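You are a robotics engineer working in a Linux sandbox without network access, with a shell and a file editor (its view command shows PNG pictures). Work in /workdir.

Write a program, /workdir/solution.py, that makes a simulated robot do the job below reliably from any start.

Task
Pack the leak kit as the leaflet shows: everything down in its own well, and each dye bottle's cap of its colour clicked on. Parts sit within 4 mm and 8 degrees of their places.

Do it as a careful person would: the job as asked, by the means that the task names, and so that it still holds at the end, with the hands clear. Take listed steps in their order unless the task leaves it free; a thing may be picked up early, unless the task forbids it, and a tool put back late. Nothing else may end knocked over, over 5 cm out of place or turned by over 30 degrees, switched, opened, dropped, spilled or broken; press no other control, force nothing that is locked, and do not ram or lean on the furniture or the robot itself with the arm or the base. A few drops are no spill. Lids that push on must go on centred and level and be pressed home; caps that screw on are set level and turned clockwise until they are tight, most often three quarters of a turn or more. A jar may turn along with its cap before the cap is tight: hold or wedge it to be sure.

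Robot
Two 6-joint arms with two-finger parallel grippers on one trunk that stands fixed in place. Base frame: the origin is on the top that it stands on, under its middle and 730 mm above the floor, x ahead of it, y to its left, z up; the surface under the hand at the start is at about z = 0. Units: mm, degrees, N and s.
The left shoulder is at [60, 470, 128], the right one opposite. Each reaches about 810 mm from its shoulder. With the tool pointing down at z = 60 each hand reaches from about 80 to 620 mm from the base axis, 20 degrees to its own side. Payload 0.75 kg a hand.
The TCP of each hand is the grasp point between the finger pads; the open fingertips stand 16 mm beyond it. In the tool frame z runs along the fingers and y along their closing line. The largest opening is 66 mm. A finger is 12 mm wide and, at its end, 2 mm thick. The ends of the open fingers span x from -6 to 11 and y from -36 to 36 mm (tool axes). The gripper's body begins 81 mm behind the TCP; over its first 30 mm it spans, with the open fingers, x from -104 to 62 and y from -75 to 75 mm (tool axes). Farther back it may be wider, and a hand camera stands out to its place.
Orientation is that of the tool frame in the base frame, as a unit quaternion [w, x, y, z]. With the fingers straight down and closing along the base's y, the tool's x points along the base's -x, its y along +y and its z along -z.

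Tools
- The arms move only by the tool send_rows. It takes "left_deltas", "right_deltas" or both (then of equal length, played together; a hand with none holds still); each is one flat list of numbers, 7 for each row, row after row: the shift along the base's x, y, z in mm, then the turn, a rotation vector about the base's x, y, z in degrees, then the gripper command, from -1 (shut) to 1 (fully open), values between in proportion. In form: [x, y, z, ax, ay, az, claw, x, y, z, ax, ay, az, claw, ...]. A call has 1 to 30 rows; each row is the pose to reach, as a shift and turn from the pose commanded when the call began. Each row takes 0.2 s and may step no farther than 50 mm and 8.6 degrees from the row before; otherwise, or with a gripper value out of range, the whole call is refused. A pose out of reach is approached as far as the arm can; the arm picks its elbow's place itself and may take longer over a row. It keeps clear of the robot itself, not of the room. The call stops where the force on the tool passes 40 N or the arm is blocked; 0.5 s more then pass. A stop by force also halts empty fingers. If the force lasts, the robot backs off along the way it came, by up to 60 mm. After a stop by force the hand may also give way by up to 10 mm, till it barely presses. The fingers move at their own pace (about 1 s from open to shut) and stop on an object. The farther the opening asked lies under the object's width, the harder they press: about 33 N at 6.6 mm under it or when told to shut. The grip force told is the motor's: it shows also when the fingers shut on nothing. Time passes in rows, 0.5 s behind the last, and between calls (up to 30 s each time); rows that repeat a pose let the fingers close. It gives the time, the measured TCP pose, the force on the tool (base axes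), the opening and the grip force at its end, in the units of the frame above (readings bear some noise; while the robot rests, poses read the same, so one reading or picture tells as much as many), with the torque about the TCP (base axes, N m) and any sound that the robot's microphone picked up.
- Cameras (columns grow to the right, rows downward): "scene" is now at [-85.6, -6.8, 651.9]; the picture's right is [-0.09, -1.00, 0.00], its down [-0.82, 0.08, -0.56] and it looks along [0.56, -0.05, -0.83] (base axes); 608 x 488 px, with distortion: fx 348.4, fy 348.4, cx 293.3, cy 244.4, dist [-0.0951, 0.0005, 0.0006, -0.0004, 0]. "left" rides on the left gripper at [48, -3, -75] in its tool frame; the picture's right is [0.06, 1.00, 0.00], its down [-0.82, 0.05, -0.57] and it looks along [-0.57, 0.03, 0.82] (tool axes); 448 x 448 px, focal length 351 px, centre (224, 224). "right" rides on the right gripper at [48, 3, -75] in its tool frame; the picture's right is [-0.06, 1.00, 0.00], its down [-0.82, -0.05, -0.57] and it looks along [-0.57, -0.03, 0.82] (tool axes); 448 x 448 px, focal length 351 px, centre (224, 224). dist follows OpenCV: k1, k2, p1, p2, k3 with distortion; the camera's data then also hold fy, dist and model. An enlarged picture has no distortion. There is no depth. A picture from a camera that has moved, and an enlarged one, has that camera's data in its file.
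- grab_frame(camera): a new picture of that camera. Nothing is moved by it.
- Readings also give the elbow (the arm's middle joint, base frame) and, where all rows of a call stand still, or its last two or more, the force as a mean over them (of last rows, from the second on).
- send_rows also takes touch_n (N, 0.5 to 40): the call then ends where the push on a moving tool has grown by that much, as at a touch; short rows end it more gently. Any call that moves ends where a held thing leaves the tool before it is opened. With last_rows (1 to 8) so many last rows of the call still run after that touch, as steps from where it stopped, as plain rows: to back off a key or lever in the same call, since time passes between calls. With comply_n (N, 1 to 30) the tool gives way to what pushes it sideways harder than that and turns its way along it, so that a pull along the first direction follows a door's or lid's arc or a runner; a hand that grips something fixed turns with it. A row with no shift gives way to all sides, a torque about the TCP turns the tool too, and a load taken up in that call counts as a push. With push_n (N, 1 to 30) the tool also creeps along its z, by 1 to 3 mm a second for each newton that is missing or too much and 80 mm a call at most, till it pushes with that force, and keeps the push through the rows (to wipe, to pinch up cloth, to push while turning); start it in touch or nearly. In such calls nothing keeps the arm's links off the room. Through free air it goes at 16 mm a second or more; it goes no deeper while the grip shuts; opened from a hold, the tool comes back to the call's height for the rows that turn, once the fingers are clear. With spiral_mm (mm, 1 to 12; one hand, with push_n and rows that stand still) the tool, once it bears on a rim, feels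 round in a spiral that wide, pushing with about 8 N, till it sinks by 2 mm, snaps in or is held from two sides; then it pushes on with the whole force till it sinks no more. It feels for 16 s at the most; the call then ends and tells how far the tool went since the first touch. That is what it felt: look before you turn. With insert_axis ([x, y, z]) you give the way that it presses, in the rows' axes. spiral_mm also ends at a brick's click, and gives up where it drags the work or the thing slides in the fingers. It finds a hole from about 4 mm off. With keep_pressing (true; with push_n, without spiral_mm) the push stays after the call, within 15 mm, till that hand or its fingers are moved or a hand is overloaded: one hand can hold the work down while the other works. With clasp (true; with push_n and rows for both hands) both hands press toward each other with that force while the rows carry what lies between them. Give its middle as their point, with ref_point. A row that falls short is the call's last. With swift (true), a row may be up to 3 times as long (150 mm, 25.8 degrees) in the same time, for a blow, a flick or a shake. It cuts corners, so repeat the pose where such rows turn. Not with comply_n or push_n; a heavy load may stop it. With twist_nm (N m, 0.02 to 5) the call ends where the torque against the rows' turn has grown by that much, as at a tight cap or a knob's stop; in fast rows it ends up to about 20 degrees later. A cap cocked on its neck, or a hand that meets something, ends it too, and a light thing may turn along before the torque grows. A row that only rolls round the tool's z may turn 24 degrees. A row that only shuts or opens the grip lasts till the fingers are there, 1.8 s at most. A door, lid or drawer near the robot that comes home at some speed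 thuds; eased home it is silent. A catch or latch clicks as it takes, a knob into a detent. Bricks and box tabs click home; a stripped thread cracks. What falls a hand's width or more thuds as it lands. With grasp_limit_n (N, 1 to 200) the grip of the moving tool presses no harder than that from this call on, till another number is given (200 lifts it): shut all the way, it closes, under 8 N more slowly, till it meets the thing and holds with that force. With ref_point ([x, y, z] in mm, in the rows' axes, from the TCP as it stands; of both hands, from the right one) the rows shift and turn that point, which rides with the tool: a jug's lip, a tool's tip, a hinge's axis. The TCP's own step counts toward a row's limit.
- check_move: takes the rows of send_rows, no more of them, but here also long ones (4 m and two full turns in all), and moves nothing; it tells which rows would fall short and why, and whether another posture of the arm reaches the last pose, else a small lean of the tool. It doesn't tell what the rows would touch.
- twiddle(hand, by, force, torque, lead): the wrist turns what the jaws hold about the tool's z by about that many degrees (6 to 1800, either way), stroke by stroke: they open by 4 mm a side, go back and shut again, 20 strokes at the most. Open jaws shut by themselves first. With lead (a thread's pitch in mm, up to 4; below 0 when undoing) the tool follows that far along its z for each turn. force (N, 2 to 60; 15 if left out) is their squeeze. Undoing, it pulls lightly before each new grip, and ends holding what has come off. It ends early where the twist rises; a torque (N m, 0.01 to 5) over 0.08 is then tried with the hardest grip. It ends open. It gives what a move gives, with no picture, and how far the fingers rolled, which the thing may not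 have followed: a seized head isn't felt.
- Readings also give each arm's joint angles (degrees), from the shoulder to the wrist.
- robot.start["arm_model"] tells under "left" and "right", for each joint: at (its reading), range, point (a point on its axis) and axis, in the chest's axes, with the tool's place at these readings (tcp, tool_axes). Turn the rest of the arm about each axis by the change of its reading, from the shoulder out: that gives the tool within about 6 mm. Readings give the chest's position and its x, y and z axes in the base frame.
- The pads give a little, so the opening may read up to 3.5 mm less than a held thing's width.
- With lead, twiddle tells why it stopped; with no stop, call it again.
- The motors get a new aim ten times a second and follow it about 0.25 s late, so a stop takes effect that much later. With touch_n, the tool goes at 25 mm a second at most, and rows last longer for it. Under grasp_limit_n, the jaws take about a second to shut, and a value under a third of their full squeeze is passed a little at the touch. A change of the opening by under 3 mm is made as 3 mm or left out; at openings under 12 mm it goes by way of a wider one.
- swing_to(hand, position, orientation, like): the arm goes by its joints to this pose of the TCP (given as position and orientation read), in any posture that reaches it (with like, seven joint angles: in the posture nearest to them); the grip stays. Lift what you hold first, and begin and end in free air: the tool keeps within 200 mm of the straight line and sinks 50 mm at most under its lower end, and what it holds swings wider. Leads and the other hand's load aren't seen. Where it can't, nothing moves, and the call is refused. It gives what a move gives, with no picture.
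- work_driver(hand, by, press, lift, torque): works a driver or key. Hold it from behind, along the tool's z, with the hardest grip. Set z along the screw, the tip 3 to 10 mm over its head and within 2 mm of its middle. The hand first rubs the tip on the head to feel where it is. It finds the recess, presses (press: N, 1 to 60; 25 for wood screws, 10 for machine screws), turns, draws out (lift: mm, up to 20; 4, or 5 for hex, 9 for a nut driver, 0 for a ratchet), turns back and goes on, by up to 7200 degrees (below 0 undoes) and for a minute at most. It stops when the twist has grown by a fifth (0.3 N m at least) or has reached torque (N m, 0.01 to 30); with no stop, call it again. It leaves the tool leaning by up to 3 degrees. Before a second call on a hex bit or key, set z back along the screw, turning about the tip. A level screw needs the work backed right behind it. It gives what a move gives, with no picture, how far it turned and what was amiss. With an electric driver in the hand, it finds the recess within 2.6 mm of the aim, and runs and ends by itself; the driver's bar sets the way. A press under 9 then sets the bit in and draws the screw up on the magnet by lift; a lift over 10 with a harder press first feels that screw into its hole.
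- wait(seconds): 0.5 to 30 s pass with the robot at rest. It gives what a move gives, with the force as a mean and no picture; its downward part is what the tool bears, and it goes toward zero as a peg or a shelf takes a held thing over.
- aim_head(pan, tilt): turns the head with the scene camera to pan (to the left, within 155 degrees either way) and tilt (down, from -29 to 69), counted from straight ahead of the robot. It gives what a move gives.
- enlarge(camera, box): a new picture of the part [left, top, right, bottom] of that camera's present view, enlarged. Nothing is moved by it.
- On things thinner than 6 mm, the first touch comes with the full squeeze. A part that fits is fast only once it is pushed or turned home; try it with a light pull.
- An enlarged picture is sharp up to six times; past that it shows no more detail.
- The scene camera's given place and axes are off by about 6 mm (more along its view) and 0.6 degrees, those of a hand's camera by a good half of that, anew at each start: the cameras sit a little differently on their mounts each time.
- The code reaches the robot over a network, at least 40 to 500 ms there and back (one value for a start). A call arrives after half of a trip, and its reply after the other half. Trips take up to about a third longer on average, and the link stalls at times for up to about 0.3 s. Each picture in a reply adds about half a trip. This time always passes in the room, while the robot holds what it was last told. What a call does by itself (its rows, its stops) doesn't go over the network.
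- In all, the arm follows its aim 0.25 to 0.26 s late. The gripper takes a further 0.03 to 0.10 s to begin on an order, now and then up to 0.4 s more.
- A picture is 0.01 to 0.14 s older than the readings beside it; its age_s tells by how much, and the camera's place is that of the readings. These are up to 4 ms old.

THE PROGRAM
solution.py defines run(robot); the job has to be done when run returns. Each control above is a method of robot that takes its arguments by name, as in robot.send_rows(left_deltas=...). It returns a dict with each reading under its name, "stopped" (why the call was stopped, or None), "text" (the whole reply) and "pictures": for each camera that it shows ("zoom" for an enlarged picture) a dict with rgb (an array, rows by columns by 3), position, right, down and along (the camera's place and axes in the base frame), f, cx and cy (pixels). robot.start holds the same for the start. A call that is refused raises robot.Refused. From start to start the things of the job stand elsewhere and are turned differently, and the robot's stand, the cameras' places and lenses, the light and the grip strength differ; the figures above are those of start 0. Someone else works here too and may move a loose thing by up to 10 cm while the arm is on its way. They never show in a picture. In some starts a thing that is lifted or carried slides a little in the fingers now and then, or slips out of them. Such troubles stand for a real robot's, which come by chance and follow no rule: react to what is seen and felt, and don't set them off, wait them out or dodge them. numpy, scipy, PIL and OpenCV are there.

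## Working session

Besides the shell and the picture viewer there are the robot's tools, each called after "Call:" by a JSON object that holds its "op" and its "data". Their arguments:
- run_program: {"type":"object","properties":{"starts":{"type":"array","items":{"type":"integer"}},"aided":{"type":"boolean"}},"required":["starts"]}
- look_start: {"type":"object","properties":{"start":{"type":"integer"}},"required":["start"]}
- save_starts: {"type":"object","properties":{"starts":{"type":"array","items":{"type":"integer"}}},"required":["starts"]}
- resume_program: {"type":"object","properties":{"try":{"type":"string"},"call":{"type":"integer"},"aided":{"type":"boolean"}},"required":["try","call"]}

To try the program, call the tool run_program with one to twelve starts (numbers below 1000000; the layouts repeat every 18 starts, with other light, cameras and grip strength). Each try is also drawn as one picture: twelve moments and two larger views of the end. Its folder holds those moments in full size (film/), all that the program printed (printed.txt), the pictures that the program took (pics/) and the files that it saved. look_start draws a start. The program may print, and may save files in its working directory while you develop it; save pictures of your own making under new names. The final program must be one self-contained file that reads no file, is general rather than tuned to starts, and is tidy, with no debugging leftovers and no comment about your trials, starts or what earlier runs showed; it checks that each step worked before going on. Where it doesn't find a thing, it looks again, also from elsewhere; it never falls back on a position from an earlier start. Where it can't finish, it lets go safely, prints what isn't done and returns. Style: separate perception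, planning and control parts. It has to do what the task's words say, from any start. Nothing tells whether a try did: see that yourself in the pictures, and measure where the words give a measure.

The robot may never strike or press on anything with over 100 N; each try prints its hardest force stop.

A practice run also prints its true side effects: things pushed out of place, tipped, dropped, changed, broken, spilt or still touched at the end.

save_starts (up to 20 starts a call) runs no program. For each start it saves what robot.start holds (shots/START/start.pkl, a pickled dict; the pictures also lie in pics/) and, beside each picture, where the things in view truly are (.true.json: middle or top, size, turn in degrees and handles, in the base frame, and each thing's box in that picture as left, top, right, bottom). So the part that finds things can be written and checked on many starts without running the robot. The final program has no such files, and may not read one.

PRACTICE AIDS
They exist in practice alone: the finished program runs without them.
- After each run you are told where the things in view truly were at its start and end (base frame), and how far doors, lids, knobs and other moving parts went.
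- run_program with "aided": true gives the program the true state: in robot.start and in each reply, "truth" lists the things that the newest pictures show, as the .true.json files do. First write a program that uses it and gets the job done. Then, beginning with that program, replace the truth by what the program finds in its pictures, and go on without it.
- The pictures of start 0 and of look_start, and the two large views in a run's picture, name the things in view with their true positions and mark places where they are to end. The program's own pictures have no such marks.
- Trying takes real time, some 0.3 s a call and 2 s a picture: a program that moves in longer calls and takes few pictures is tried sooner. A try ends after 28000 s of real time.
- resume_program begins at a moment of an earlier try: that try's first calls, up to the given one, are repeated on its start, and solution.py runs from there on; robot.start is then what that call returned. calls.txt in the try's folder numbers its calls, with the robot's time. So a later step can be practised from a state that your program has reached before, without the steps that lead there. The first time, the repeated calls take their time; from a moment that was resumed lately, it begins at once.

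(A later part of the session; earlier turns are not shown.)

```bash
cd /workdir; cat src/h_hand.py
```

```text
# ======================================================================================
# Control: taking and setting down parts by sight
# ======================================================================================

class Hand:
    """An arm at work; hold is the held part's pose in the tool frame, span its width there, origin where it lay."""

    HOVER = 9.
    OFFSETS = np.array([[0, 0, 0], [0, 0, 0], [.6, .6, 0], [-.6, -.6, 0], [.6, -.6, 0], [-.6, .6, 0]])
    LINK = Shape([Cone(58, -40, 58, 330, 'finger', spacing=60)])
    BODY = Shape([block((-30, 30), (-85, 85), (-125, -50), 'finger', spacing=60), block((-120, 70), (-32, 32), (-150, -65), 'finger', spacing=60),
                  Cone(48, -235, 48, -110, 'finger', spacing=60), block((-28, 30), (-62, 62), (-50, 22), 'finger', spacing=60)])

    def __init__(self, robot, name, world):
        self.arm, self.world = Arm(robot, name), world
        self.kin, self.space = self.arm.kin, Space(world, self.arm.kin)
        self.part, self.hold, self.span, self.origin, self.parked = None, None, None, None, False

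    def outline(self):
        """The bodies that stand for the arm in the scene camera's pictures."""
        T, elbow, wrist = (a[0] for a in self.kin.limbs(self.arm.joints()[None]))
        return [(self.LINK, pose(a, swing(Z, b - a))) for a, b in ((self.kin.shoulder, elbow), (elbow, wrist))] + [(self.BODY, T)]

    def around(self, *left_out):
        return self.world.bodies(*left_out) + [(Gripper.shape(self.arm.width() + 2 * bool(self.part)), self.arm.tool())]

    def travel(self, goal, roomy=35.):
        """Goes to a posture by a free route, the slower the less room there is."""
        arm, self.parked, self.kin.fix = self.arm, False, np.eye(4)
        held, left_out = ((self.part, self.hold), [self.part.shape]) if self.part else (None, [])
        route = self.space.route(arm.joints(), goal, max(arm.width(), arm.opening), left_out, held, roomy)
        if route is None:
            raise Setback('no free route')
        arm.follow(route[0], np.clip(25 + 6 * route[1], 40, 150 if self.part else 210))
        if np.linalg.norm(difference(arm.tool(), self.kin.tool(goal))[:3]) > 14:
            arm.adrift = True
            raise Setback('the arm did not arrive')

    def park(self):
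        if not self.parked:
            self.travel(self.kin.parking())
            self.parked = True

    def swing_out(self):
        """Leaves the starting posture outward, clear of the work, before anything is known about it."""
        self.arm.anchor()
        halfway, goal = self.arm.joints(), self.kin.parking()
        halfway[0] = (halfway[0] + goal[0]) / 2
        self.arm.follow([halfway, goal], 210)
        self.parked = True

    def see_case(self, view, point, doubt):
        """Fits the case in a view from the hand, given the covariance of how wrong it may be seen at a point."""
        world = self.world
        reach = np.clip(2 * np.sqrt(np.trace(doubt[:3, :3])) + 4 * np.sqrt(np.trace(doubt[3:, 3:])), 4, 45)
        pivot, around = apply(inverse(world.case), [point])[0], self.around(world.case_shape)
        fit = Fit([view], world.case_shape, world.case, around, doubt, reach, pivot)
        if reach > 12:
            around = [(shape, fit.pose @ inverse(world.case) @ T) for shape, T in around[:-1]] + around[-1:]
            fit = Fit([view], world.case_shape, fit.pose, around, 2 * doubt, 8, pivot)
        return fit

    def register(self, point):
        """Takes a view, and sets the arm's pose right by the case as it shows round a point."""
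        view, doubt = self.arm.look(), 2 * self.kin.doubt(self.arm.joints(), point)
        for more in (0, np.diag([7, 7, 1, .3, .3, 1.5]) ** 2):
            fit = self.see_case(view, point, doubt + more)
            if fit.quality > .55 and fit.count > 60:
                fix = self.world.case @ inverse(fit.pose)
                view.place, self.kin.fix = fix @ view.place, fix @ self.kin.fix
                break
        return view

    def viewpoints(self):
        """Postures of many kinds from which the camera sees the case, well clear of everything."""
        random, case = np.random.default_rng(0), self.world.case
        places = apply(case, random.uniform((-110, -170, 65), (90, 170, 130), (1500, 3)))
        lean, sideways, roll = random.uniform((-5, -25, -150), (45, 25, 150), (1500, 3)).T
        bearing = heading((places - self.kin.shoulder).T)
        q, strain = self.space.strain(pose(places, about(2, bearing) @ about(0, sideways) @ about(1, -lean) @ about(2, roll) @ DOWN))
        eye = self.kin.tool(q) @ self.kin.lens()
        spots = eye[:, :3, 3] + eye[:, :3, 2] * (FOAM_TOP - eye[:, 2:3, 3]) / eye[:, 2:3, 2]
        ok = (strain < .3) & (eye[:, 2, 2] < -.6) & (np.abs(apply(inverse(case), spots)[:, :2]) < (65, 125)).all(1)
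        return q[ok], spots[ok]

    def calibrate(self, looks=7):
        """Looks at the case from postures that lie far apart, till the arm's errors are known."""
        postures, spots = self.viewpoints()
        weights, tried = np.array([4, 3, 3, 1.5, 1.5, .6]), [self.arm.joints()]
        for _ in range(2 * looks):
            known = len(self.kin.sightings)
            if known >= looks:
                break
            margin = 16 if known > 1 else 42
            novelty = np.linalg.norm((postures[:, None] - tried) * weights, axis=-1)
            liking = (novelty.min(1) - .3 * novelty[:, -1]) if known else -novelty[:, 0] + 5 * np.minimum(novelty.min(1), 30)
            liking[self.space.gaps(postures, Gripper.FULL_OPENING, enough=margin) < margin] = -np.inf
            k = liking.argmax()
            tried.append(postures[k])
            try:
                self.travel(postures[k], margin + 19)
            except Setback:
                self.recover()
                continue
            view, q = self.arm.look(), self.arm.joints()
            fit = self.see_case(view, spots[k], 2 * self.kin.doubt(q, spots[k]))
            if fit.quality > .65:
                self.kin.learn(q, self.world.case @ inverse(fit.pose) @ view.place, spots[k], np.linalg.inv(fit.information))
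        return len(self.kin.sightings) >= 3

    def scout(self):
        """Yields views from high above this arm's side of the table."""
        bearings, outs = grid(-self.kin.side * np.array([-10, 25, 55]), [470, 290]).reshape(-1, 2).T
        places = self.kin.shoulder * (1, 1, 0) + about(2, bearings)[..., 0] * outs[:, None] + 170 * Z
        q, strain = self.space.strain(pose(places, about(2, bearings) @ about(1, 15) @ DOWN))
        for posture in q[np.isfinite(strain) & (self.space.gaps(q, Gripper.FULL_OPENING) > 20)]:
            self.travel(posture)
            yield self.arm.look()

    def see(self, part, view, reach):
        """Fits a loose part in a view from the hand, and tells whether it is there; if not, its place is forgotten."""
        if part.bottle and self.world.lodged(part):
            return self.see_capped(part, view)
        around = self.around(part.shape)
        fit = best_fit(view, part, part.pose, around, [4, 4, 1.5, 1.5, 1.5, 8], reach)
        if fit.quality < .7:
            askew = best_fit(view, part, part.pose, around, 1.3 * ASKEW, 2 * reach)
            fit = askew if askew.merit > fit.merit + .06 * fit.expected + 3 else fit
        part.pose = fit.pose
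        if fit.quality < .45:
            self.world.lose(part)
        return part.pose is not None

    def see_capped(self, cap, view):
        """The same for a cap on its bottle, where it has few edges of its own."""
        bottle, around = cap.bottle, self.around(cap.shape, cap.bottle.shape)
        capped, bare = (Fit([view], shape, bottle.pose, around, [1, 1, .3, .5, .5, .1], 3) for shape in (cap.capped, bottle.shape))
        if capped.quality > max(bare.quality - .04, .3):
            bottle.pose, cap.pose = capped.pose, cap.nearest(capped.pose @ cap.seat, cap.pose)
        else:
            self.world.lose(cap)
        return cap.pose is not None

    def see_held(self, view, guess, spread, reach):
        """Fits the held part, also as it would look if it had given way as far as the fingers have closed."""
        part, tool = self.part, self.arm.tool()
        axes, pivot = np.kron(np.eye(2), tool[:3, :3]), apply(inverse(guess) @ tool, [Gripper.TIP - 4 * Z])[0]
        share = (self.arm.width() + .4 + .04 * part.squeeze) / self.span
        shapes = [part.shape] + [part.squashed(inverse(tool) @ guess, share)] * int(.55 < share < .95)
        return max((Fit([view], shape, guess, self.around(part.shape), axes @ np.diag(np.square(spread)) @ axes.T,
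                        reach, pivot) for shape in shapes), key=lambda fit: fit.merit)

    def check_hold(self, view, either_way=False):
        """Makes sure that the part is still in the fingers, and finds how it sits there now."""
        if self.arm.width() < 3:
            raise Setback('the fingers are empty')
        tool, slight = self.arm.tool(), [2, .6, 2, 1.5, 5, 1.5]
        fit = self.see_held(view, tool @ self.hold, slight, 4)
        if fit.quality < .65:
            wide = self.see_held(view, tool @ self.hold, [7, 1, 7, 8, 18, 10], 14)
            fit = wide if wide.merit > fit.merit + .06 * fit.expected + 3 else fit
        if fit.quality > .3:
            self.hold = inverse(tool) @ (right_way_round(fit, lambda T: self.see_held(view, T, slight, 3)) if either_way else fit).pose
        self.part.pose = tool @ self.hold

    def grasp(self, part, tool, grasp):
        """Goes to a part and closes the fingers on it. Gives up where the part turns out to lie otherwise than planned
        for, or to be packed already."""
        arm, world, grip, planned = self.arm, self.world, inverse(part.pose) @ tool, tool
        path = self.kin.solve(np.array([tool @ pose(-Planner.BACK * Z), tool @ pose(-22 * Z), shifted(tool, self.HOVER * Z), tool]))[0]
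        arm.opening = self.space.widest(path, grasp.openings, [part.shape])
        arm.anchor()
        self.travel(path[0])
        for reach in (7, 3):
            before = part.pose
            if not self.see(part, self.register(part.centre()) if world.level(part.centre()[:2]) > MAT_TOP else arm.look(), reach):
                raise Setback('it is not where it was')
            part.pose = part.nearest(part.pose, before)
            world.settle(part)
            tool = part.pose @ grip
            change = difference(tool, planned)
            if part.packed or np.linalg.norm(change[:3]) > 7 or np.linalg.norm(change[3:]) > 12:
                return False
            arm.glide(tool @ pose(-22 * Z) if reach > 3 else self.kin.tool(self.kin.heaved(self.kin.solve(tool)[0], self.HOVER)))
        arm.line_up(tool, Gripper.TIP, np.array([.8, .8, .8, 1.5, 1.5, 1.5]), 4)
        if arm.lower(tool, Gripper.TIP) > 2.5:
            raise Setback('the fingers are blocked')
        arm.grip(0, part.squeeze)
        if abs(arm.width() - grasp.widths) > 9:
            arm.grip(grasp.openings)
            raise Setback('the fingers did not close on it')
        self.part, self.span, self.origin, self.hold = part, float(grasp.widths), part.pose, inverse(arm.tool()) @ part.pose
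        self.hold[1, 3], arm.clicked = inverse(grip)[1, 3], False
        return True

    def lift(self):
        self.arm.heave(16)
        self.check_hold(self.arm.look(), either_way=self.part.bottle is not None)

    def held_grasp(self):
        return Grasps(inverse(self.hold)[None], np.array([self.span]), np.zeros(1))

    def let_go(self):
        """Opens the fingers as far as there is room, and draws them back."""
        arm, q = self.arm, self.arm.joints()
        arm.relax()
        arm.grip(self.space.widest(np.array([q, self.kin.heaved(q, 10)]), self.held_grasp().releases[0], [self.part.shape]))
        self.part.clicked, self.part = arm.clicked and self.part.bottle is not None, None
        arm.heave(10)
        arm.glide(arm.tool() @ pose(-25 * Z))

    def tolerance(self, play):
        """How far each shift and turn of the held part may be off, where it has so much play."""
        return np.array([play / 3, play / 3, .5, 1.2, 1.2, min(1.5, np.degrees(play / 3 / self.part.shape.reach))])

    def set_down(self, move):
        """Brings the held part over its target, lines it up by sight, lowers it and lets go. Gives up where the part
        has shifted in the fingers too far for this move."""
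        arm, part, planned = self.arm, self.part, self.hold
        end = move.tool @ planned
        lift = (end - move.target)[2, 3]
        depth, play = max(part.depth * move.final - lift, 0), part.play if move.final else 3.5
        self.travel(self.kin.heaved(self.kin.solve(shifted(move.tool, depth * Z))[0], self.HOVER))
        for offset in self.OFFSETS:
            for _ in range(3):
                view = self.register(end[:3, 3])
                self.check_hold(view)
                if part.bottle and move.final:
                    end = self.see_bottle(view)
                tool, foot = shifted(part.nearest(end, part.pose), play * offset) @ inverse(self.hold), self.hold[:3, 3]
                change = difference(tool, move.tool)
                if np.linalg.norm(change[:3]) > 6 or np.linalg.norm(change[3:]) > 8:
                    return False
                entry = shifted(tool, max(depth - 1.5, 0) * Z)
                if not arm.line_up(entry, foot, self.tolerance(play)):
                    break
            if self.insert(tool, depth):
                part.pose = shifted(part.nearest(end, part.pose), -lift * Z)
                self.let_go()
                return True
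            arm.heave(max(self.HOVER - arm.height(entry, foot), 3))
        raise Setback('it does not go in')

    def insert(self, tool, depth):
        """Lowers the held part till its foot is in, and then on; tells whether it got down or at least well in."""
        arm, goal, first = self.arm, (tool @ self.hold)[2, 3], max(depth - 5, 0)
        if arm.lower(shifted(tool, first * Z), self.hold[:3, 3], 2 if first else 1.2) > 2.5:
            return False
        if first:
            self.drive_home(tool)
        self.check_hold(arm.look())
        return arm.clicked and self.part.bottle is not None or self.part.pose[2, 3] - goal < max(depth - 8, 2.5)

    def drive_home(self, tool):
        """Takes the held part straight down, pressing ever harder where it sticks, but the less the more the tool leans."""
        arm, part, foot = self.arm, self.part, self.hold[:3, 3]
        height = max(arm.height(tool, foot), 1)
        for level in np.linspace(height, 0, int(height / 8) + 2)[1:]:
            if arm.sink(shifted(tool, level * Z), foot, self.tolerance(part.play) + .5) > 3:
                break
        for force in (6, 10, 14, 18, 22, 26) if part.tight else (3, 4):
            home = arm.clicked if part.bottle else arm.height(tool, foot) < 1
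            if home or force * np.linalg.norm(tool[:2, 2]) > 10 or np.linalg.norm(arm.value('contact_force')) > 31:
                break
            arm.press(force, foot)
        arm.relax()

    def press_on(self):
        """Presses home a part that has been gripped where it sticks, and lets go."""
        part, seat = self.part, self.world.seat(self.part)
        self.check_hold(self.register(part.centre()))
        self.drive_home(part.nearest(seat, part.pose) @ inverse(self.hold))
        part.pose = part.nearest(seat, part.pose)
        self.let_go()

    def judge(self, part):
        """Looks how a part lies that has just been let go."""
        if self.see(part, self.register(part.centre()), 4):
            self.world.settle(part)

    def see_bottle(self, view):
        """Fits the bottle that the held cap is for, and gives the cap's seat on it."""
        bottle = self.part.bottle
        fit = Fit([view], bottle.shape, bottle.pose, self.around(bottle.shape), [.8, .8, .3, .3, .3, .1], 3)
        if fit.quality > .5:
            bottle.pose = fit.pose
        return self.world.seat(self.part)

    def put_back(self):
        """Sets the held part down where it was taken from."""
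        return self.set_down(Move(0, target=self.origin, tool=self.origin @ inverse(self.hold)))

    def abandon(self):
        """Lowers the held part till it meets something, and lets go."""
        arm = self.arm
        for _ in range(12):
            if arm.lower(shifted(arm.tool(), -20 * Z), Gripper.TIP, 4) > 4:
                break
        self.part.pose = arm.tool() @ self.hold
        self.let_go()

    def recover(self):
        """After a setback: forgets the place of a part that has left the fingers, lets go of one that sticks in its
        seat, and frees the hand."""
        arm, part = self.arm, self.part
        if part:
            part.pose = arm.tool() @ self.hold
            if arm.width() < 3:
                self.world.lose(part)
                self.part = None
            elif self.world.lodged(part):
                self.let_go()
            elif part.bottle and arm.clicked:  # the bottle has come up with its cap
                self.part, self.hold, self.origin = part.bottle, self.hold @ inverse(part.seat), part.bottle.pose
                part.clicked, part.bottle.packed = True, False
                self.world.settle(part)
        if arm.adrift:
            arm.heave(12)
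            arm.anchor()
```

```bash
cd /workdir; cat src/i_job.py dev/hooks.py; cat dev/lg.sh; cat dev/ed.py
```

```text
# ======================================================================================
# The job: the leaflet's steps, with a check after each part and a way back from setbacks
# ======================================================================================

class Packer:
    def __init__(self, robot):
        self.world = World()
        self.hands = {name: Hand(robot, name, self.world) for name in ('left', 'right')}
        self.finder = Finder(self.world, Overview(robot))
        spaces = {name: hand.space for name, hand in self.hands.items()}
        self.planner, self.lenient = Planner(self.world, spaces), Planner(self.world, spaces, 2.)

    def attempt(self, step, *arguments, tries=1):
        """Runs a step; after a setback, brings the hands to order. Tells whether the step ran through."""
        for _ in range(tries):
            try:
                step(*arguments)
                return True
            except Setback as setback:
                print('setback:', setback)
            for hand in 2 * list(self.hands.values()):
                with suppress(Setback):
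                    hand.recover()
        return False

    def arms(self):
        return [body for hand in self.hands.values() for body in hand.outline()]

    def holder(self):
        return next((hand for hand in self.hands.values() if hand.part), None)

    def use(self, name):
        """The hand of this name, the other one being out of its way."""
        for other, hand in self.hands.items():
            if other != name:
                hand.park()
        return self.hands[name]

    def park(self):
        for hand in self.hands.values():
            hand.park()

    def prepare(self):
        """Finds everything, and calibrates the arms."""
        for hand in self.hands.values():
            if not hand.kin.sightings:
                hand.swing_out()
        if self.world.leaflet is None and not self.finder.find_workplace():
            raise Setback('the case or the leaflet is not found')
        self.survey(False)
        for name in self.hands:
            if not self.use(name).calibrate():
                raise Setback(f'the {name} hand does not see the case')

    def survey(self, thorough):
        for part in self.finder.inventory(self.finder.panorama(), self.arms(), thorough):
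            self.finder.inspect(part, self.arms())

    def locate(self, part):
        """Checks that the loose parts still lie where they did, and looks for those that don't: from the head, and
        for the part that is wanted now also from the hands."""
        self.finder.review([other for other in self.world.parts if other.pose is not None and not other.packed], self.arms())
        if self.world.missing():
            self.park()
            self.survey(True)
        for name in self.hands:
            for view in self.use(name).scout() if part.pose is None else ():
                self.finder.inventory([view], self.arms(), True)
                if part.pose is not None:
                    break
        if part.pose is None:
            raise Setback(f'the {part.name} is not found')

    def advance(self, part):
        """Takes a part one move nearer to being packed."""
        self.locate(part)
        for _ in range(3):
            lodged = self.world.lodged(part)
            part.steady.add(part.present_rest())
            first = (self.lenient.any_move(part, part.grasps) if lodged else self.planner.first_move(part)
                     or self.lenient.first_move(part) or self.lenient.any_move(part, part.skewed_grasps()))
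            if first is None:
                raise Setback(f'no hand can take the {part.name}')
            hand = self.use(first[0])
            if hand.grasp(part, *first[1:]):
                if self.world.lodged(part):
                    hand.press_on()
                    return hand.judge(part)
                hand.lift()
                return self.deliver(hand)
            if part.packed:
                return None
        raise Setback(f'the pose of the {part.name} is in doubt')

    def deliver(self, hand, aside=False):
        """Carries the held part to its seat or to a stopover, and looks how it lies there."""
        part, costs = hand.part, {hand.arm.name: np.zeros(1)}
        for _ in range(4):
            move = self.lenient.carry(part, hand.held_grasp(), costs, aside)
            if move.arm is None:
                move = self.lenient.carry(part, hand.held_grasp(), costs, True)
            if hand.put_back() if move.arm is None else hand.set_down(move):
                return hand.judge(part)
        raise Setback(f'the {part.name} keeps shifting in the fingers')

    def free_hands(self):
        """Sets down what a hand still holds after a setback."""
        for step in (lambda hand: self.deliver(hand, aside=True), Hand.put_back, Hand.abandon, Hand.let_go):
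            if self.holder():
                self.attempt(step, self.holder())

    def pack(self, part):
        for _ in range(7):
            if not part.packed and (part.bottle is None or part.bottle.packed):
                self.attempt(self.advance, part)
                self.free_hands()

    def check(self):
        """Looks over the packed parts with the hands clear, and takes those that seem amiss as not packed."""
        self.park()
        self.finder.audit(self.arms())


def run(robot):
    packer = Packer(robot)
    parts = list(packer.world.parts)
    if packer.attempt(packer.prepare, tries=2):
        for _ in range(3):
            for part in parts:
                packer.pack(part)
            done = [part.packed for part in parts]
            if packer.attempt(packer.check, tries=3) and all(part.packed for part in parts) or not any(done):
                break
    left = [part.name for part in parts if not part.packed]
    print('Not packed: ' + ', '.join(left) if left else 'The kit is packed.')


# ---------------- dev hooks ----------------
import sys,signal,pickle,time,os,traceback,functools
np.set_printoptions(precision=1,suppress=True,linewidth=250)
_L=None; _S=dict(t=0,n=0,calls=0,truth=None); _MOVES=[]
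def _log(*a):
    print('%4.0f #%d'%(_S['t'],_S['calls']),*[('%.2f'%x if isinstance(x,float) else x) for x in a],file=_L,flush=True)
def _bark(*a): raise SystemExit('watchdog')
def _draw(fit,tag):
    _S['n']+=1; im=fit.views[0].rgb[...,::-1].copy()
    if fit.expected and len(fit.contours):
        c=fit.contours[0]
        for p,g in zip(c.project(fit.pose)[0],fit.good): cv2.circle(im,tuple(np.round(p*8).astype(int).tolist()),8,(0,255,0) if g else (255,0,255),-1,cv2.LINE_AA,3)
    cv2.putText(im,'%d %s %.2f'%(_S['n'],tag,fit.quality),(3,14),0,.5,(255,255,255),1,cv2.LINE_AA)
    v=fit.views[0]; W=_S['world']; names={id(p.shape):p.name for p in W.parts}; names.update({id(p.capped):p.name+'ped' for p in W.parts if p.capped}); names[id(W.case_shape)]='case'; names[id(W.leaflet_shape)]='leaflet'; names.update({id(f):k for k,f in enumerate(W.fixtures)})
    pickle.dump(dict(tag=tag,png=cv2.imencode('.png',v.rgb)[1],f=v.f,centre=v.centre,place=v.place,shape=names.get(id(fit.shape)) or fit.shape._name,squash=getattr(fit.shape,'_squash',None),pose=fit.pose,pivot=fit.pivot,args=fit._args,truth=_S['truth'],case=W.case,
        around=[(names.get(id(s),getattr(s,'_opening',None)),T) for s,T in fit.around]),open('f%04d.pkl'%_S['n'],'wb'))
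    cv2.imwrite('d%04d.jpg'%_S['n'],im,[1,80]); return 'd%d q%.2f/%d'%(_S['n'],fit.quality,fit.expected)
class _Robot:
    def __init__(s,r): s.r=r; s.start=r.start; s.Refused=r.Refused
    def __getattr__(s,k):
        def f(**a):
            out=getattr(s.r,k)(**a); _S['calls']+=1; _S['t']=out.get('time_s',_S['t'])
            if out.get('stopped'): _log('STOPPED',out['stopped'])
            for line in out['text'].split('\n'):
                if any(w in line.lower() for w in('sound','click','thud','heard')) and k!='enlarge': _log('SOUND',line[:200])
            if k=='grab_frame': _S['pic']=out['pictures'][a['camera']]
            if out.get('truth'): _S['truth']=out['truth']
            return out
        return f
def _wrap(cls,name,after=None,before=None):
    old=getattr(cls,name)
    @functools.wraps(old)
    def new(s,*a,**k):
        t=time.process_time(); pre=before(s,*a,**k) if before else None
        r=old(s,*a,**k); _S['dt']=time.process_time()-t
        if after: after(s,r,pre,*a,**k)
        return r
    setattr(cls,name,new)
def _true(part):
    ts=[t for t in _S['truth'] or [] if t['name'].split()[-1]==part.name.split()[-1]]
    if not ts or part.pose is None: return ''
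    t=min(ts,key=lambda t:np.linalg.norm(t['centre']-part.centre())); return 'TRUE %s tilt %s yaw %s'%(np.array(t['centre'])-apply(part.pose,[part.shape.middle])[0],t['tilt'],t['yaw'])
_wrap(World,'__init__',lambda s,*a:_S.update(world=s))
_wrap(Fit,'__init__',lambda s,r,_,views,shape,guess,around,spread,reach=4.,*a,**k:setattr(s,'_args',(guess,spread,reach)))
_gs=Gripper.shape.__func__
def _gshape(c,o): r=_gs(c,o); r._opening=float(o); return r
Gripper.shape=classmethod(_gshape)
_sq=Part.squashed
def _squashed(s,hold,share): r=_sq(s,hold,share); r._name=s.name; r._squash=(hold,share); return r
Part.squashed=_squashed
_old_best=best_fit
def best_fit(view,part,guess,around,spread,reach):
    f=_old_best(view,part,guess,around,spread,reach); _log('   fit',part.name,_draw(f,part.name),difference(f.pose@pose(part.middle),part.nearest(guess,f.pose)@pose(part.middle))); return f
_old_rw=right_way_round
def right_way_round(fit,refit):
    f=_old_rw(fit,refit)
    if f is not fit: _log('FLIP',_draw(fit,'before'))
    return f
_wrap(Hand,'see_case',lambda s,f,_,v,p,d:_log('   case',_draw(f,'case'),difference(f.pose@pose(f.pivot),s.world.case@pose(f.pivot))))
_wrap(Hand,'see_held',lambda s,f,_,v,g,sp,r:_log('   held',_draw(f,'held'),difference(inverse(s.arm.tool())@f.pose@pose(f.pivot),s.hold@pose(f.pivot)),'w',s.arm.width(),'sq' if hasattr(f.shape,'_squash') else ''))
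def _drift(s,*a):
    d=np.array(_S['pic']['position'])-(s.read_pose()@s.kin.mount)[:3,3]
    if np.abs(d).max()>2.5: _log('DRIFT',d)
_wrap(Arm,'look',_drift)
def _miss(s,g,p): return difference(g@pose(p),s.kin.tool(s.kin.heaved(s.joints(),-s.height(g,p),p))@pose(p))
_wrap(Arm,'line_up',lambda s,r,n,g,p,*a:_log('   line',n[1][[0,1,3,4,5]],'->',_miss(s,g,p)[[0,1,3,4,5]],'h%.0f'%s.height(g,p),_S['calls']-n[0]),lambda s,g,p,*a:(_S['calls'],_miss(s,g,p)))
_wrap(Arm,'lower',lambda s,r,n,g,p,*a:_log('   lower',difference(s.tool()@pose(p),g@pose(p)),_S['calls']-n),lambda s,*a:_S['calls'])
_wrap(Arm,'sink',lambda s,r,n,g,p,*a:_log('   sink',difference(s.tool()@pose(p),g@pose(p))))
_wrap(Arm,'press',lambda s,r,T,f,p:_log('   press',f,difference(s.tool()@pose(p),T@pose(p)),'F',np.array(s.value('contact_force'))),lambda s,*a:s.tool())
def _blocked(s,r,_,*a):
    if not r:
        _log('BLOCKED',s.part.name,_true(s.part)); _S['blk']=_S.get('blk',0)+1
        if _S['blk']>globals().get('_BLK',14): raise SystemExit('too many blocks')
_wrap(Hand,'insert',_blocked)
_wrap(Hand,'calibrate',lambda s,r,_,*a:_log('calibrated',s.arm.name,len(s.kin.sightings),s.kin.errors))
_wrap(Hand,'grasp',lambda s,r,_,p,*a:_log('  taken',r,_true(p)),lambda s,p,T,g:_log('TAKE',p.name,s.arm.name,p.centre(),'tilt %.0f'%angle_between(T[:3,2],-Z),'w',float(g.widths),'q',s.kin.solve(T)[0]))
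_wrap(Hand,'set_down',None,lambda s,m:_log('SET',s.part.name,'final' if m.final else m.target[:3,3],'cost',float(m.cost),'tilt %.0f'%angle_between(m.tool[:3,2],-Z),'lift %.1f'%(m.tool@s.hold-m.target)[2,3],'q',s.kin.solve(m.tool)[0]))
_wrap(Arm,'play',lambda s,r,pre,aims,**k:_MOVES.append(dict(h=s.name,call=_S['calls'],q0=pre[0],a0=pre[1],q=s.joints(),a=s.aim,n=len(aims),way=s.way)),lambda s,*a,**k:(s.joints(),s.aim))
_wrap(Arm,'grip',lambda s,r,_,o,*a:_log('   grip',float(o),'->',s.width(),s.value('grip_force')))
_wrap(Space,'route',lambda s,r,_,*a,**k:_log('   route',None if r is None else float(r[1].min()),_S['dt']) if r is None or r[1].min()<5 or _S['dt']>1.5 else 0)
_wrap(Planner,'first_move',lambda s,r,_,p:_log('   plan',p.name,r is not None,_S['dt']) if _S['dt']>1.5 or r is None else 0)
_wrap(Finder,'review',lambda s,r,_,*a:_log('GONE',[p.name for p in r]) if r else 0)
_wrap(Finder,'inventory',lambda s,r,_,*a:_log('FOUND',[(p.name,p.centre().round().tolist()) for p in r] if len(r)<8 else len(r),'missing',[p.name for p in s.world.missing()],_S['dt']))
_wrap(Hand,'judge',lambda s,r,_,p:_log("PACKED" if p.packed else 'LEFT',p.name,None if p.pose is None else s.world.offset(p),_true(p)))
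_wrap(Hand,'see_capped',lambda s,r,_,c,v:_log('   capped',r))
_wrap(Hand,'press_on',None,lambda s:_log('PRESS ON',s.part.name))
_wrap(Finder,'audit',lambda s,r,pre,*a:_log('AUDIT',[p.name for p in pre if not p.packed]),lambda s,*a:[p for p in s.world.parts if p.packed])
_wrap(Finder,'follow_case',lambda s,r,c,*a:_log('CASE MOVED',difference(s.world.case,c)) if c is not s.world.case else 0,lambda s,*a:s.world.case)
def _init(s,*a):
    _log('SETBACK',*a); Exception.__init__(s,*a); _S['set']=_S.get('set',0)+1
    if _S['set']>globals().get('_MOST',8): raise SystemExit('too many setbacks')
Setback.__init__=_init
_run=run
def run(robot):
    global _L
    _L=open('log.txt','w'); signal.signal(signal.SIGALRM,_bark); signal.alarm(_WATCH); t=time.time()
    try: (_main if '_main' in globals() else _run)(_Robot(robot))
    except BaseException: traceback.print_exc(file=_L); print(traceback.format_exc()[-300:] if not isinstance(sys.exc_info()[1],SystemExit) else sys.exc_info()[1])
    finally: pickle.dump(_MOVES,open('moves.pkl','wb')); _log('END real %.0f cpu %.0f'%(time.time()-t,time.process_time())); signal.alarm(0)
#!/bin/bash
# lg.sh RUN [from] [to] : headline log ; lg.sh RUN from to all : all lines
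f=/workdir/runs/$1/log.txt
if [ -n "$4" ]; then awk -v a=${2:-0} -v b=${3:-99999} '$2~/^#/ && $1>=a && $1<=b' $f | cut -c1-${W:-130}
else awk -v a=${2:-0} -v b=${3:-99999} '$2~/^#/ && $1>=a && $1<=b' $f | grep -vE '^\s*[0-9]+ #[0-9]+ +(fit|case|held|line|lower|sink|grip|press|taken|calibrated|route [0-9]) ' | sed 's/ q \[.*//; s/  */ /g; s/^ //; s/\[ /[/g' | cut -c1-${W:-130}; fi
def sub(f,a,b):
    f='/workdir/'+f; s=open(f).read(); assert s.count(a)==1,(f,a,s.count(a)); open(f,'w').write(s.replace(a,b))
def cut(f,a,b,new):
    f='/workdir/'+f; s=open(f).read(); assert s.count(a)==1,(f,a,s.count(a)); i=s.index(a); j=s.index(b,i) if b else len(s); open(f,'w').write(s[:i]+new+s[j:])
```

```bash
cd /workdir; for s in 0 10 2 7 13 4; do echo "== $s"; W=120 dev/lg.sh 022_start$s 0 420 all | grep -E 'SET|press|sink|PACKED|LEFT|PRESS|lower' | grep -v 'TAKE' | sed 's/ q \[.*//; s/  */ /g; s/^ //; s/\[ /[/g' | head -42; done | cut -c1-110 | head -190
```

```text
== 0
122 #77 lower [1.4 -1.3 1.1 -0.1 -0.9 -0.4] 1
126 #80 SET widest bung [368.8 -13.3 42. ] cost 9.12 tilt 10 lift 0.0
134 #84 lower [0.1 0.7 -0.9 0.3 -0.1 0. ] 2
139 #90 LEFT widest bung [-1. 173.4 16.9 -0.2 0. 0.2] TRUE [3. -1.1 -0.8] tilt 0 yaw 90.0
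160 #104 lower [0.5 -1.1 -2.6 -0. 0.2 0.1] 3
164 #107 SET widest bung final cost 0.06 tilt 1 lift -0.0
173 #114 lower [0.3 -1.2 1.1 0.2 0.2 0.2] 1
175 #115 sink [0.6 0.1 0.6 0. 0.4 0.3]
176 #116 sink [1.2 0.6 4.9 -0. 0.4 0.3]
177 #117 press 6 [0.1 -0. -0.5 -0. 0. 0.1] F [1. 2.3 7.1]
178 #118 press 10 [0.1 -1.8 -2.4 -0.5 -0.1 0.3] F [0.5 3.1 10.8]
180 #119 press 14 [0.2 -0.5 -0.7 -0.5 -0.4 0.5] F [0.9 4.3 13.4]
181 #120 press 18 [-0.2 -0.8 -1.1 -0.5 -0.3 0.2] F [2.2 6.4 18. ]
187 #127 PACKED widest bung [0.7 -0.7 1.6 -0. -0.7 1.3] TRUE [3.3 -1. 0.5] tilt 1 yaw 91.0
198 #137 lower [0. 0.4 -0.1 0.4 -0.1 -0.2] 1
202 #140 SET wide bung final cost 0.05 tilt 0 lift 0.0
211 #145 lower [-1.4 1.1 1.1 -0.1 0.6 0.4] 1
212 #146 sink [0.1 1.4 2.5 -0.3 0.4 0.4]
213 #147 sink [1.4 0.8 5. -0.6 0.4 0.6]
215 #148 press 6 [0.1 -0. -0.3 -0. -0. -0.1] F [0.7 0.3 6.5]
216 #149 press 10 [-0.1 -1. -2.7 -0.3 0.1 0.1] F [0.2 1.7 10.8]
217 #150 press 14 [0.3 -1.1 -2.7 -0.4 -0.2 0.4] F [0.5 2.2 14.9]
223 #157 PACKED wide bung [1.2 0.1 0.3 -0.7 0.3 0.2] TRUE [2.7 -0.8 -0.2] tilt 1 yaw 90.0
244 #171 lower [0.3 -0.5 -1.5 -0.3 -0.1 0.1] 1
248 #174 SET narrow bung final cost 0.47 tilt 20 lift 0.0
260 #178 lower [-1.7 0.3 -1.3 0.2 0.2 -0.3] 1
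262 #179 sink [0.8 -1.5 2.4 -0.1 -0.2 -0.3]
263 #180 sink [1. -1. 6.8 0.1 -0.3 -0.4]
264 #181 press 6 [0.7 0.7 -3.3 0.6 -0.6 -0.2] F [1.7 -3.7 6.8]
266 #182 press 10 [0.4 1.4 -1.1 0.9 -1.2 -0.6] F [-0.1 -5.9 12.1]
267 #183 press 14 [0.3 2.2 -2.2 1.4 -1.5 -0.8] F [-0.8 -5. 18.2]
273 #190 PACKED narrow bung [0.1 0.9 0.3 -0.4 -0.8 -2. ] TRUE [2.7 -0.5 -0.2] tilt 2 yaw -92.0
290 #201 lower [-0.6 -0.5 -1.7 0.1 -0. -0.2] 1
294 #204 SET narrowest bung final cost 0.11 tilt 1 lift -0.0
310 #214 lower [-1.5 0.4 1.9 -0.1 0.4 0.2] 2
311 #215 sink [0.2 1.4 0.9 -0.2 0.2 0.2]
312 #216 sink [-0.1 1. 4.9 -0.5 0.5 0.2]
314 #217 press 6 [0.1 -0. -0.2 -0.1 -0.1 0.1] F [-0.1 1.2 8.5]
315 #218 press 10 [0.2 -0.5 -2.5 -0.2 -0.2 0.1] F [-1.6 -0.6 11.4]
316 #219 press 14 [0.4 -0.4 -0.3 -0.3 -0.3 0.1] F [-3. -1.5 16. ]
317 #220 press 18 [0.5 -2.2 -4.3 -0.7 -0.1 0.1] F [1. 4.6 13.8]
323 #227 PACKED narrowest bung [0.3 -1.5 2.1 -1.1 -3.5 2.8] TRUE [2.4 -0.1 -2. ] tilt 3 yaw -87.0
== 10
120 #77 lower [0.2 -1.7 0.2 0.6 -0.4 0.2] 2
124 #80 SET widest bung final cost 5.00 tilt 50 lift 0.0
141 #92 lower [-1. -0.3 1.2 0. 0.7 -0.4] 2
142 #93 sink [-1.1 -0.3 2.6 0.1 0.8 -0.5]
143 #94 sink [1.2 -0.4 2.5 0.3 0.8 -0. ]
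144 #95 press 6 [0.4 1.7 -2.8 1.1 -1.5 -0.5] F [-0.4 -3.8 5.8]
150 #102 PACKED widest bung [1.2 -0.6 0.2 -0.1 0.1 -1.5] TRUE [5.7 -1.7 -0.1] tilt 0 yaw -92.0
168 #113 lower [0.1 0.9 -0.1 -0. -0.2 -0.3] 1
171 #116 SET wide bung final cost 0.07 tilt 0 lift 0.0
200 #134 lower [0.9 2.8 1.9 0.5 -0.3 0.4] 1
201 #135 sink [-0.3 -0.7 0.5 -0.7 0.5 0.1]
203 #136 sink [1.4 0.5 4. -0.4 0.6 -0. ]
204 #137 press 6 [-0.2 -0.1 -0.9 0. 0.1 -0. ] F [2. 1.1 9. ]
205 #138 press 10 [-0.7 0.2 -3. 0.2 0.4 -0.3] F [2.9 1.3 8.7]
211 #145 PACKED wide bung [0.8 0.7 0.3 0.2 0.6 -0.4] TRUE [5. -1.9 -0.2] tilt 1 yaw -91.0
232 #160 lower [1. -0.5 0.7 -0.5 -0.3 -0.3] 1
235 #163 SET narrow bung [395.1 152.3 12. ] cost 9.62 tilt 10 lift 0.0
256 #174 lower [2.3 0. 0.8 -0. -0.4 -0.5] 3
261 #180 LEFT narrow bung [29.6 215.3 -11.8 -0. 0.1 90. ] TRUE [5.1 -2.6 -0.1] tilt 0 yaw 180.0
279 #195 lower [0.9 -0.7 0.4 -0.2 -0.9 -0.2] 1
283 #198 SET narrow bung final cost 0.30 tilt 19 lift -0.0
292 #203 lower [-0.8 1.3 -0.2 0.9 0. -0.5] 1
293 #204 sink [0.5 -0.3 1.1 0.8 -0.1 -0.5]
295 #205 sink [0.8 -1. 5.8 1. 0.2 -0.5]
296 #206 press 6 [-0.2 1. -2.2 0.4 -0. -0.1] F [-1.4 0.8 6.6]
297 #207 press 10 [-0.1 2.3 -2.5 0.9 -0.4 -0.3] F [-1.7 0.3 10.4]
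298 #208 press 14 [0. 0.7 -0.3 0.5 -0.5 -0.4] F [-0.4 -3.8 14.6]
304 #215 PACKED narrow bung [0.4 0.8 0.6 -0.7 -0.9 -0.7] TRUE [5.3 -2.1 -0.5] tilt 1 yaw -90.0
319 #226 lower [-0.3 0.2 -1.9 -0. 0.1 0.1] 1
323 #229 SET narrowest bung final cost 0.40 tilt 10 lift 0.0
342 #243 lower [-1.1 -0.1 1.5 0.1 0.4 -0.2] 2
344 #244 sink [-0.6 0.3 1. -0.2 0.5 -0.2]
345 #245 sink [-0. 1.2 7.3 -0. 0.4 -0.3]
346 #246 press 6 [0. 0. -0.2 0. -0. -0. ] F [0.9 1.8 6.5]
347 #247 press 10 [-0.4 -0.9 -3. -0.2 0.2 -0. ] F [1.5 1.8 12.3]
349 #248 press 14 [-0.4 -0.3 -1.8 -0.2 0.1 -0. ] F [1.7 3.1 12.9]
350 #249 press 18 [-0.1 -0.8 -1.4 -0.2 0.1 -0. ] F [3.6 4. 23. ]
356 #256 PACKED narrowest bung [0.2 -0.2 1.1 0.5 0.5 0.1] TRUE [5.4 -2.1 -1. ] tilt 1 yaw 90.0
371 #267 lower [-0.3 -0.4 -1.1 0.2 0.2 -0.1] 1
375 #270 SET pack final cost 3.18 tilt 13 lift 6.7
399 #289 lower [2.4 -2. 2.4 -1. 0.3 -0.4] 3
400 #290 sink [1.6 -1.3 3.6 -0.9 0.5 -0.3]
== 2
114 #73 lower [0.1 0.1 1. 0.1 -0.4 -0. ] 1
118 #76 SET widest bung final cost 1.09 tilt 40 lift -0.0
130 #82 lower [-0.4 1. 1.9 0.9 0.3 0.2] 1
131 #83 sink [-0.5 0.9 -0.3 1.3 0.5 0.1]
132 #84 sink [-0.1 -0.5 6.4 1.2 0.5 0.1]
133 #85 press 6 [1. 2.6 -4.2 1.2 -1.2 -0.6] F [0.8 -6.6 9.8]
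134 #86 press 10 [0. 2.2 -1.8 1.3 -1.6 -0.9] F [1.5 -8.5 14.5]
140 #93 PACKED widest bung [-0.1 1.3 1. 0.2 -1.5 -0.2] TRUE [-12.6 4.9 0.1] tilt 2 yaw 89.0
156 #106 lower [0.2 0.9 -0.5 0.2 -0.1 0.3] 1
160 #109 SET wide bung final cost 0.05 tilt 0 lift 0.0
171 #116 lower [-1.4 -1.1 1.9 -0.3 0.2 0.1] 1
172 #117 sink [-0.2 0.7 0.3 -0.3 0.2 0.2]
173 #118 sink [0.1 1.2 7.3 -0.2 0.1 0.2]
174 #119 press 6 [0.4 -0.2 -0.5 -0.2 -0.2 0.1] F [-1.4 1.5 7.5]
175 #120 press 10 [0.7 -1.7 -3. -0.6 -0.2 0.2] F [-0.1 3.3 12.6]
176 #121 press 14 [0.2 -0.4 -1.1 -0.4 -0.5 0.4] F [-1.7 1.5 14.9]
178 #122 press 18 [0.5 -0.8 -1.6 -0.5 -0.6 0.6] F [-1.9 2. 16. ]
179 #123 press 22 [0.3 -0.7 -2.2 -0.5 -0.6 0.6] F [0.9 5.5 19.1]
184 #130 PACKED wide bung [0.9 -0.9 0.3 0.8 -0.2 1.8] TRUE [-12.6 4.2 -0.2] tilt 0 yaw -89.0
202 #144 lower [0.4 -0.7 0.5 -0.3 -0.5 -0.2] 1
206 #147 SET narrow bung final cost 0.11 tilt 9 lift 0.0
226 #162 lower [0.2 1. -3.6 0.7 0.1 -0.4] 3
227 #163 sink [0.2 0.9 2.8 0.8 0.1 -0.4]
228 #164 sink [1.1 -1.6 7.6 0.2 -0. -0.3]
229 #165 press 6 [-0. -0.1 -0.2 0.1 -0.1 -0.1] F [-0.7 -0.2 6.2]
230 #166 press 10 [-0.3 1.6 -2.1 0.5 0.1 -0.1] F [-1.3 -1.9 7.9]
232 #167 press 14 [-0.2 0.6 -2. 0.6 -0.4 -0.2] F [1.9 -5.9 17.2]
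233 #168 press 18 [-0.7 2. -2.2 0.6 -0.2 -0.2] F [1.8 -5.8 15.7]
234 #169 press 22 [-0.5 0.9 -1.9 0.4 -0.3 -0.2] F [5.1 -9.6 23.3]
240 #176 PACKED narrow bung [-0.9 1.5 1.1 -0.1 -1.1 0.2] TRUE [-11.7 3.7 0. ] tilt 3 yaw 91.0
257 #189 lower [2. 1. -0.1 -0. -0.7 0.1] 3
261 #192 SET narrowest bung final cost 0.71 tilt 31 lift 0.0
277 #204 lower [-0.7 -0.4 1.7 -1.2 0.7 0.8] 1
278 #205 sink [0.1 -0.2 -0.5 -1.5 0.7 0.9]
280 #206 sink [0.4 0.2 0.9 -1.6 1. 0.7]
285 #213 LEFT narrowest bung [1.1 -0.1 5.4 0. 3.5 5.1] TRUE [-11.7 4.3 -1.3] tilt 3 yaw -85.0
307 #229 lower [-0.9 1.8 -2.5 0.4 -0. -0.1] 3
309 #230 PRESS ON narrowest bung
311 #232 sink [1.1 -1.1 2.8 1.3 1.5 2.1]
312 #233 press 6 [-0.1 0. -0.1 -0. -0. -0. ] F [-1.4 0.6 10.5]
313 #234 press 10 [0. -0. -0.2 0. 0. -0. ] F [1. -2.1 15.3]
314 #235 press 14 [-0.3 -0. -1.9 -0. -0. -0. ] F [3.1 -4.6 20. ]
== 7
124 #68 SETBACK it is not where it was
147 #84 lower [1.7 -0.4 0.1 -0.1 -0.1 0.3] 2
151 #87 SET widest bung final cost 7.78 tilt 51 lift 0.0
166 #95 lower [-1.1 1.5 -1.4 1. 0.1 -0.2] 1
167 #96 sink [-0.1 0.2 -1.8 1.4 0.6 -0.1]
169 #97 sink [-0.2 -0.6 1.4 1.3 0.6 -0.3]
170 #98 press 6 [-0.1 1.3 -1.1 0.6 -0.9 -0.7] F [0.6 -2.2 13.8]
177 #105 PACKED widest bung [0.9 -0.6 0.6 -0.3 -0.8 -1. ] TRUE [6.2 -1.4 0.5] tilt 1 yaw -91.0
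196 #116 lower [-1. 0.1 0.5 0.1 -0.2 0.3] 1
199 #119 SET wide bung final cost 0.11 tilt 10 lift 0.0
211 #126 lower [-0.8 -0.6 -0.6 -0.1 -0.5 0.6] 3
213 #127 sink [-0.1 -0.2 2. -0.2 -0.5 0.6]
214 #128 sink [1. 1.4 5.3 0.2 -0.7 0.5]
216 #129 press 6 [-0. -0.3 -0.5 -0.2 -0.3 0.1] F [1.7 1.6 6.1]
217 #130 press 10 [-0.5 -2.2 -3. -0.8 -0.3 0.2] F [1.6 4.8 12.1]
218 #131 press 14 [-0.2 -1. -1. -0.6 -0.5 0.1] F [1.7 5.5 13.6]
225 #138 PACKED wide bung [-0.2 -1.2 1.1 -0.4 -2.3 0.3] TRUE [6.7 -1.9 0. ] tilt 2 yaw 90.0
242 #149 lower [-0.2 0.5 -1.4 0. -0.1 -0.2] 1
246 #152 SET narrow bung final cost 0.18 tilt 10 lift 0.0
257 #158 lower [0.1 0.6 1.3 0.1 0.3 -0.4] 1
258 #159 sink [1.5 -0.7 2.2 0. 0.2 -0.3]
260 #160 sink [1.5 -0.6 7.5 0.1 0.5 -0.3]
261 #161 press 6 [-0. 0. -0.1 0. 0. 0. ] F [0.2 -0.1 8.1]
263 #162 press 10 [-0.3 1.1 -1.8 0.4 0.1 -0. ] F [1.8 -2.2 7.7]
264 #163 press 14 [0.2 0.8 -1.6 0.3 -0.2 -0.2] F [0.1 -2.5 14.4]
265 #164 press 18 [0.2 1.2 -0.7 0.4 -0.3 -0.4] F [2.6 -4.6 18.9]
267 #165 press 22 [-0.3 0.6 -1.3 0.3 -0.3 -0.2] F [4.8 -8.2 21.4]
268 #166 press 26 [0.1 0.3 -0.9 0.4 -0.5 -0.5] F [5.7 -9.4 28.8]
275 #173 PACKED narrow bung [0.5 1.2 1.9 -2.1 -0.7 -0.3] TRUE [7.4 -1.2 -0.8] tilt 3 yaw 90.0
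303 #190 lower [-2.6 -1.8 -0.2 0.3 0.4 -0.1] 2
307 #193 SET narrowest bung final cost 1.99 tilt 30 lift -0.0
342 #210 lower [-1.3 -2.2 -1.1 -1.1 -0.1 0.5] 1
343 #211 sink [-0.7 -1.7 2.2 -1.1 -0. 0.2]
344 #212 sink [-0.2 1.3 8.2 -0.8 -0.2 0.3]
346 #213 press 6 [0.8 -2. -2.1 -1. -1.1 0.3] F [-1.1 2.2 6. ]
347 #214 press 10 [0.1 -2.5 -2.9 -1.3 -1.6 0.5] F [-0.3 5.1 14. ]
349 #215 press 14 [0.1 -2.2 -1.1 -1.4 -2. 0.7] F [1.8 9.9 16.6]
351 #216 press 18 [-0.1 -5.1 -2.7 -2. -1.8 0.8] F [5.3 16.6 19.9]
358 #223 LEFT narrowest bung [-2.1 -2.1 4.1 -10.4 -1.8 -1.2] TRUE [7.3 -2.9 -3. ] tilt 10 yaw 86.0
381 #237 lower [-0.1 0.2 0.1 -0.2 -0.1 0.4] 1
383 #238 PRESS ON narrowest bung
385 #240 sink [-0.1 -0.9 2.5 4.5 -1.6 0.9]
== 13
136 #76 lower [0.5 2.2 0.8 0.3 -0.4 -0.2] 1
140 #79 SET widest bung [428.9 -6.7 42. ] cost 10.60 tilt 20 lift -0.0
152 #86 lower [-1.4 0.2 0.6 -0.7 -0.1 -0.4] 2
157 #92 LEFT widest bung [-3.5 173.6 17. -0.4 -0.1 -0.5] TRUE [-7.3 -6.9 -0.9] tilt 0 yaw -90.0
182 #108 lower [-1.4 -1.2 -1.1 -0.7 0.6 0.1] 3
187 #111 SET widest bung final cost 0.61 tilt 30 lift 0.0
201 #121 lower [-0.4 -0.2 1.6 -0.1 -0.2 -0.3] 1
202 #122 sink [-1.3 -0.6 -0.7 -0.4 0.7 -0. ]
204 #123 sink [-1. -1. -0.5 -0.9 1.6 -0.4]
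210 #130 PACKED widest bung [-1.2 -0.2 0.4 -0.3 -0.1 0.3] TRUE [-8.5 -7.1 -0.3] tilt 0 yaw -90.0
223 #140 lower [0.2 1.2 0. 0.4 -0.1 -0.1] 1
227 #143 SET wide bung final cost 0.07 tilt 0 lift -0.0
235 #146 lower [-0.2 -0.3 1.9 -0.5 0.4 0. ] 1
237 #147 sink [1.4 1.2 3.2 -0.3 0.2 -0. ]
238 #148 press 6 [0.1 -0.1 -0.3 -0. 0. -0. ] F [-0.2 -3.3 5.9]
239 #149 press 10 [-1.7 -2.6 -8. -0.7 0.8 -0.1] F [-1. -2.4 3.8]
240 #150 press 14 [-0.7 0.6 -1.5 0.2 0.4 -0.1] F [1.7 0.6 13.4]
```

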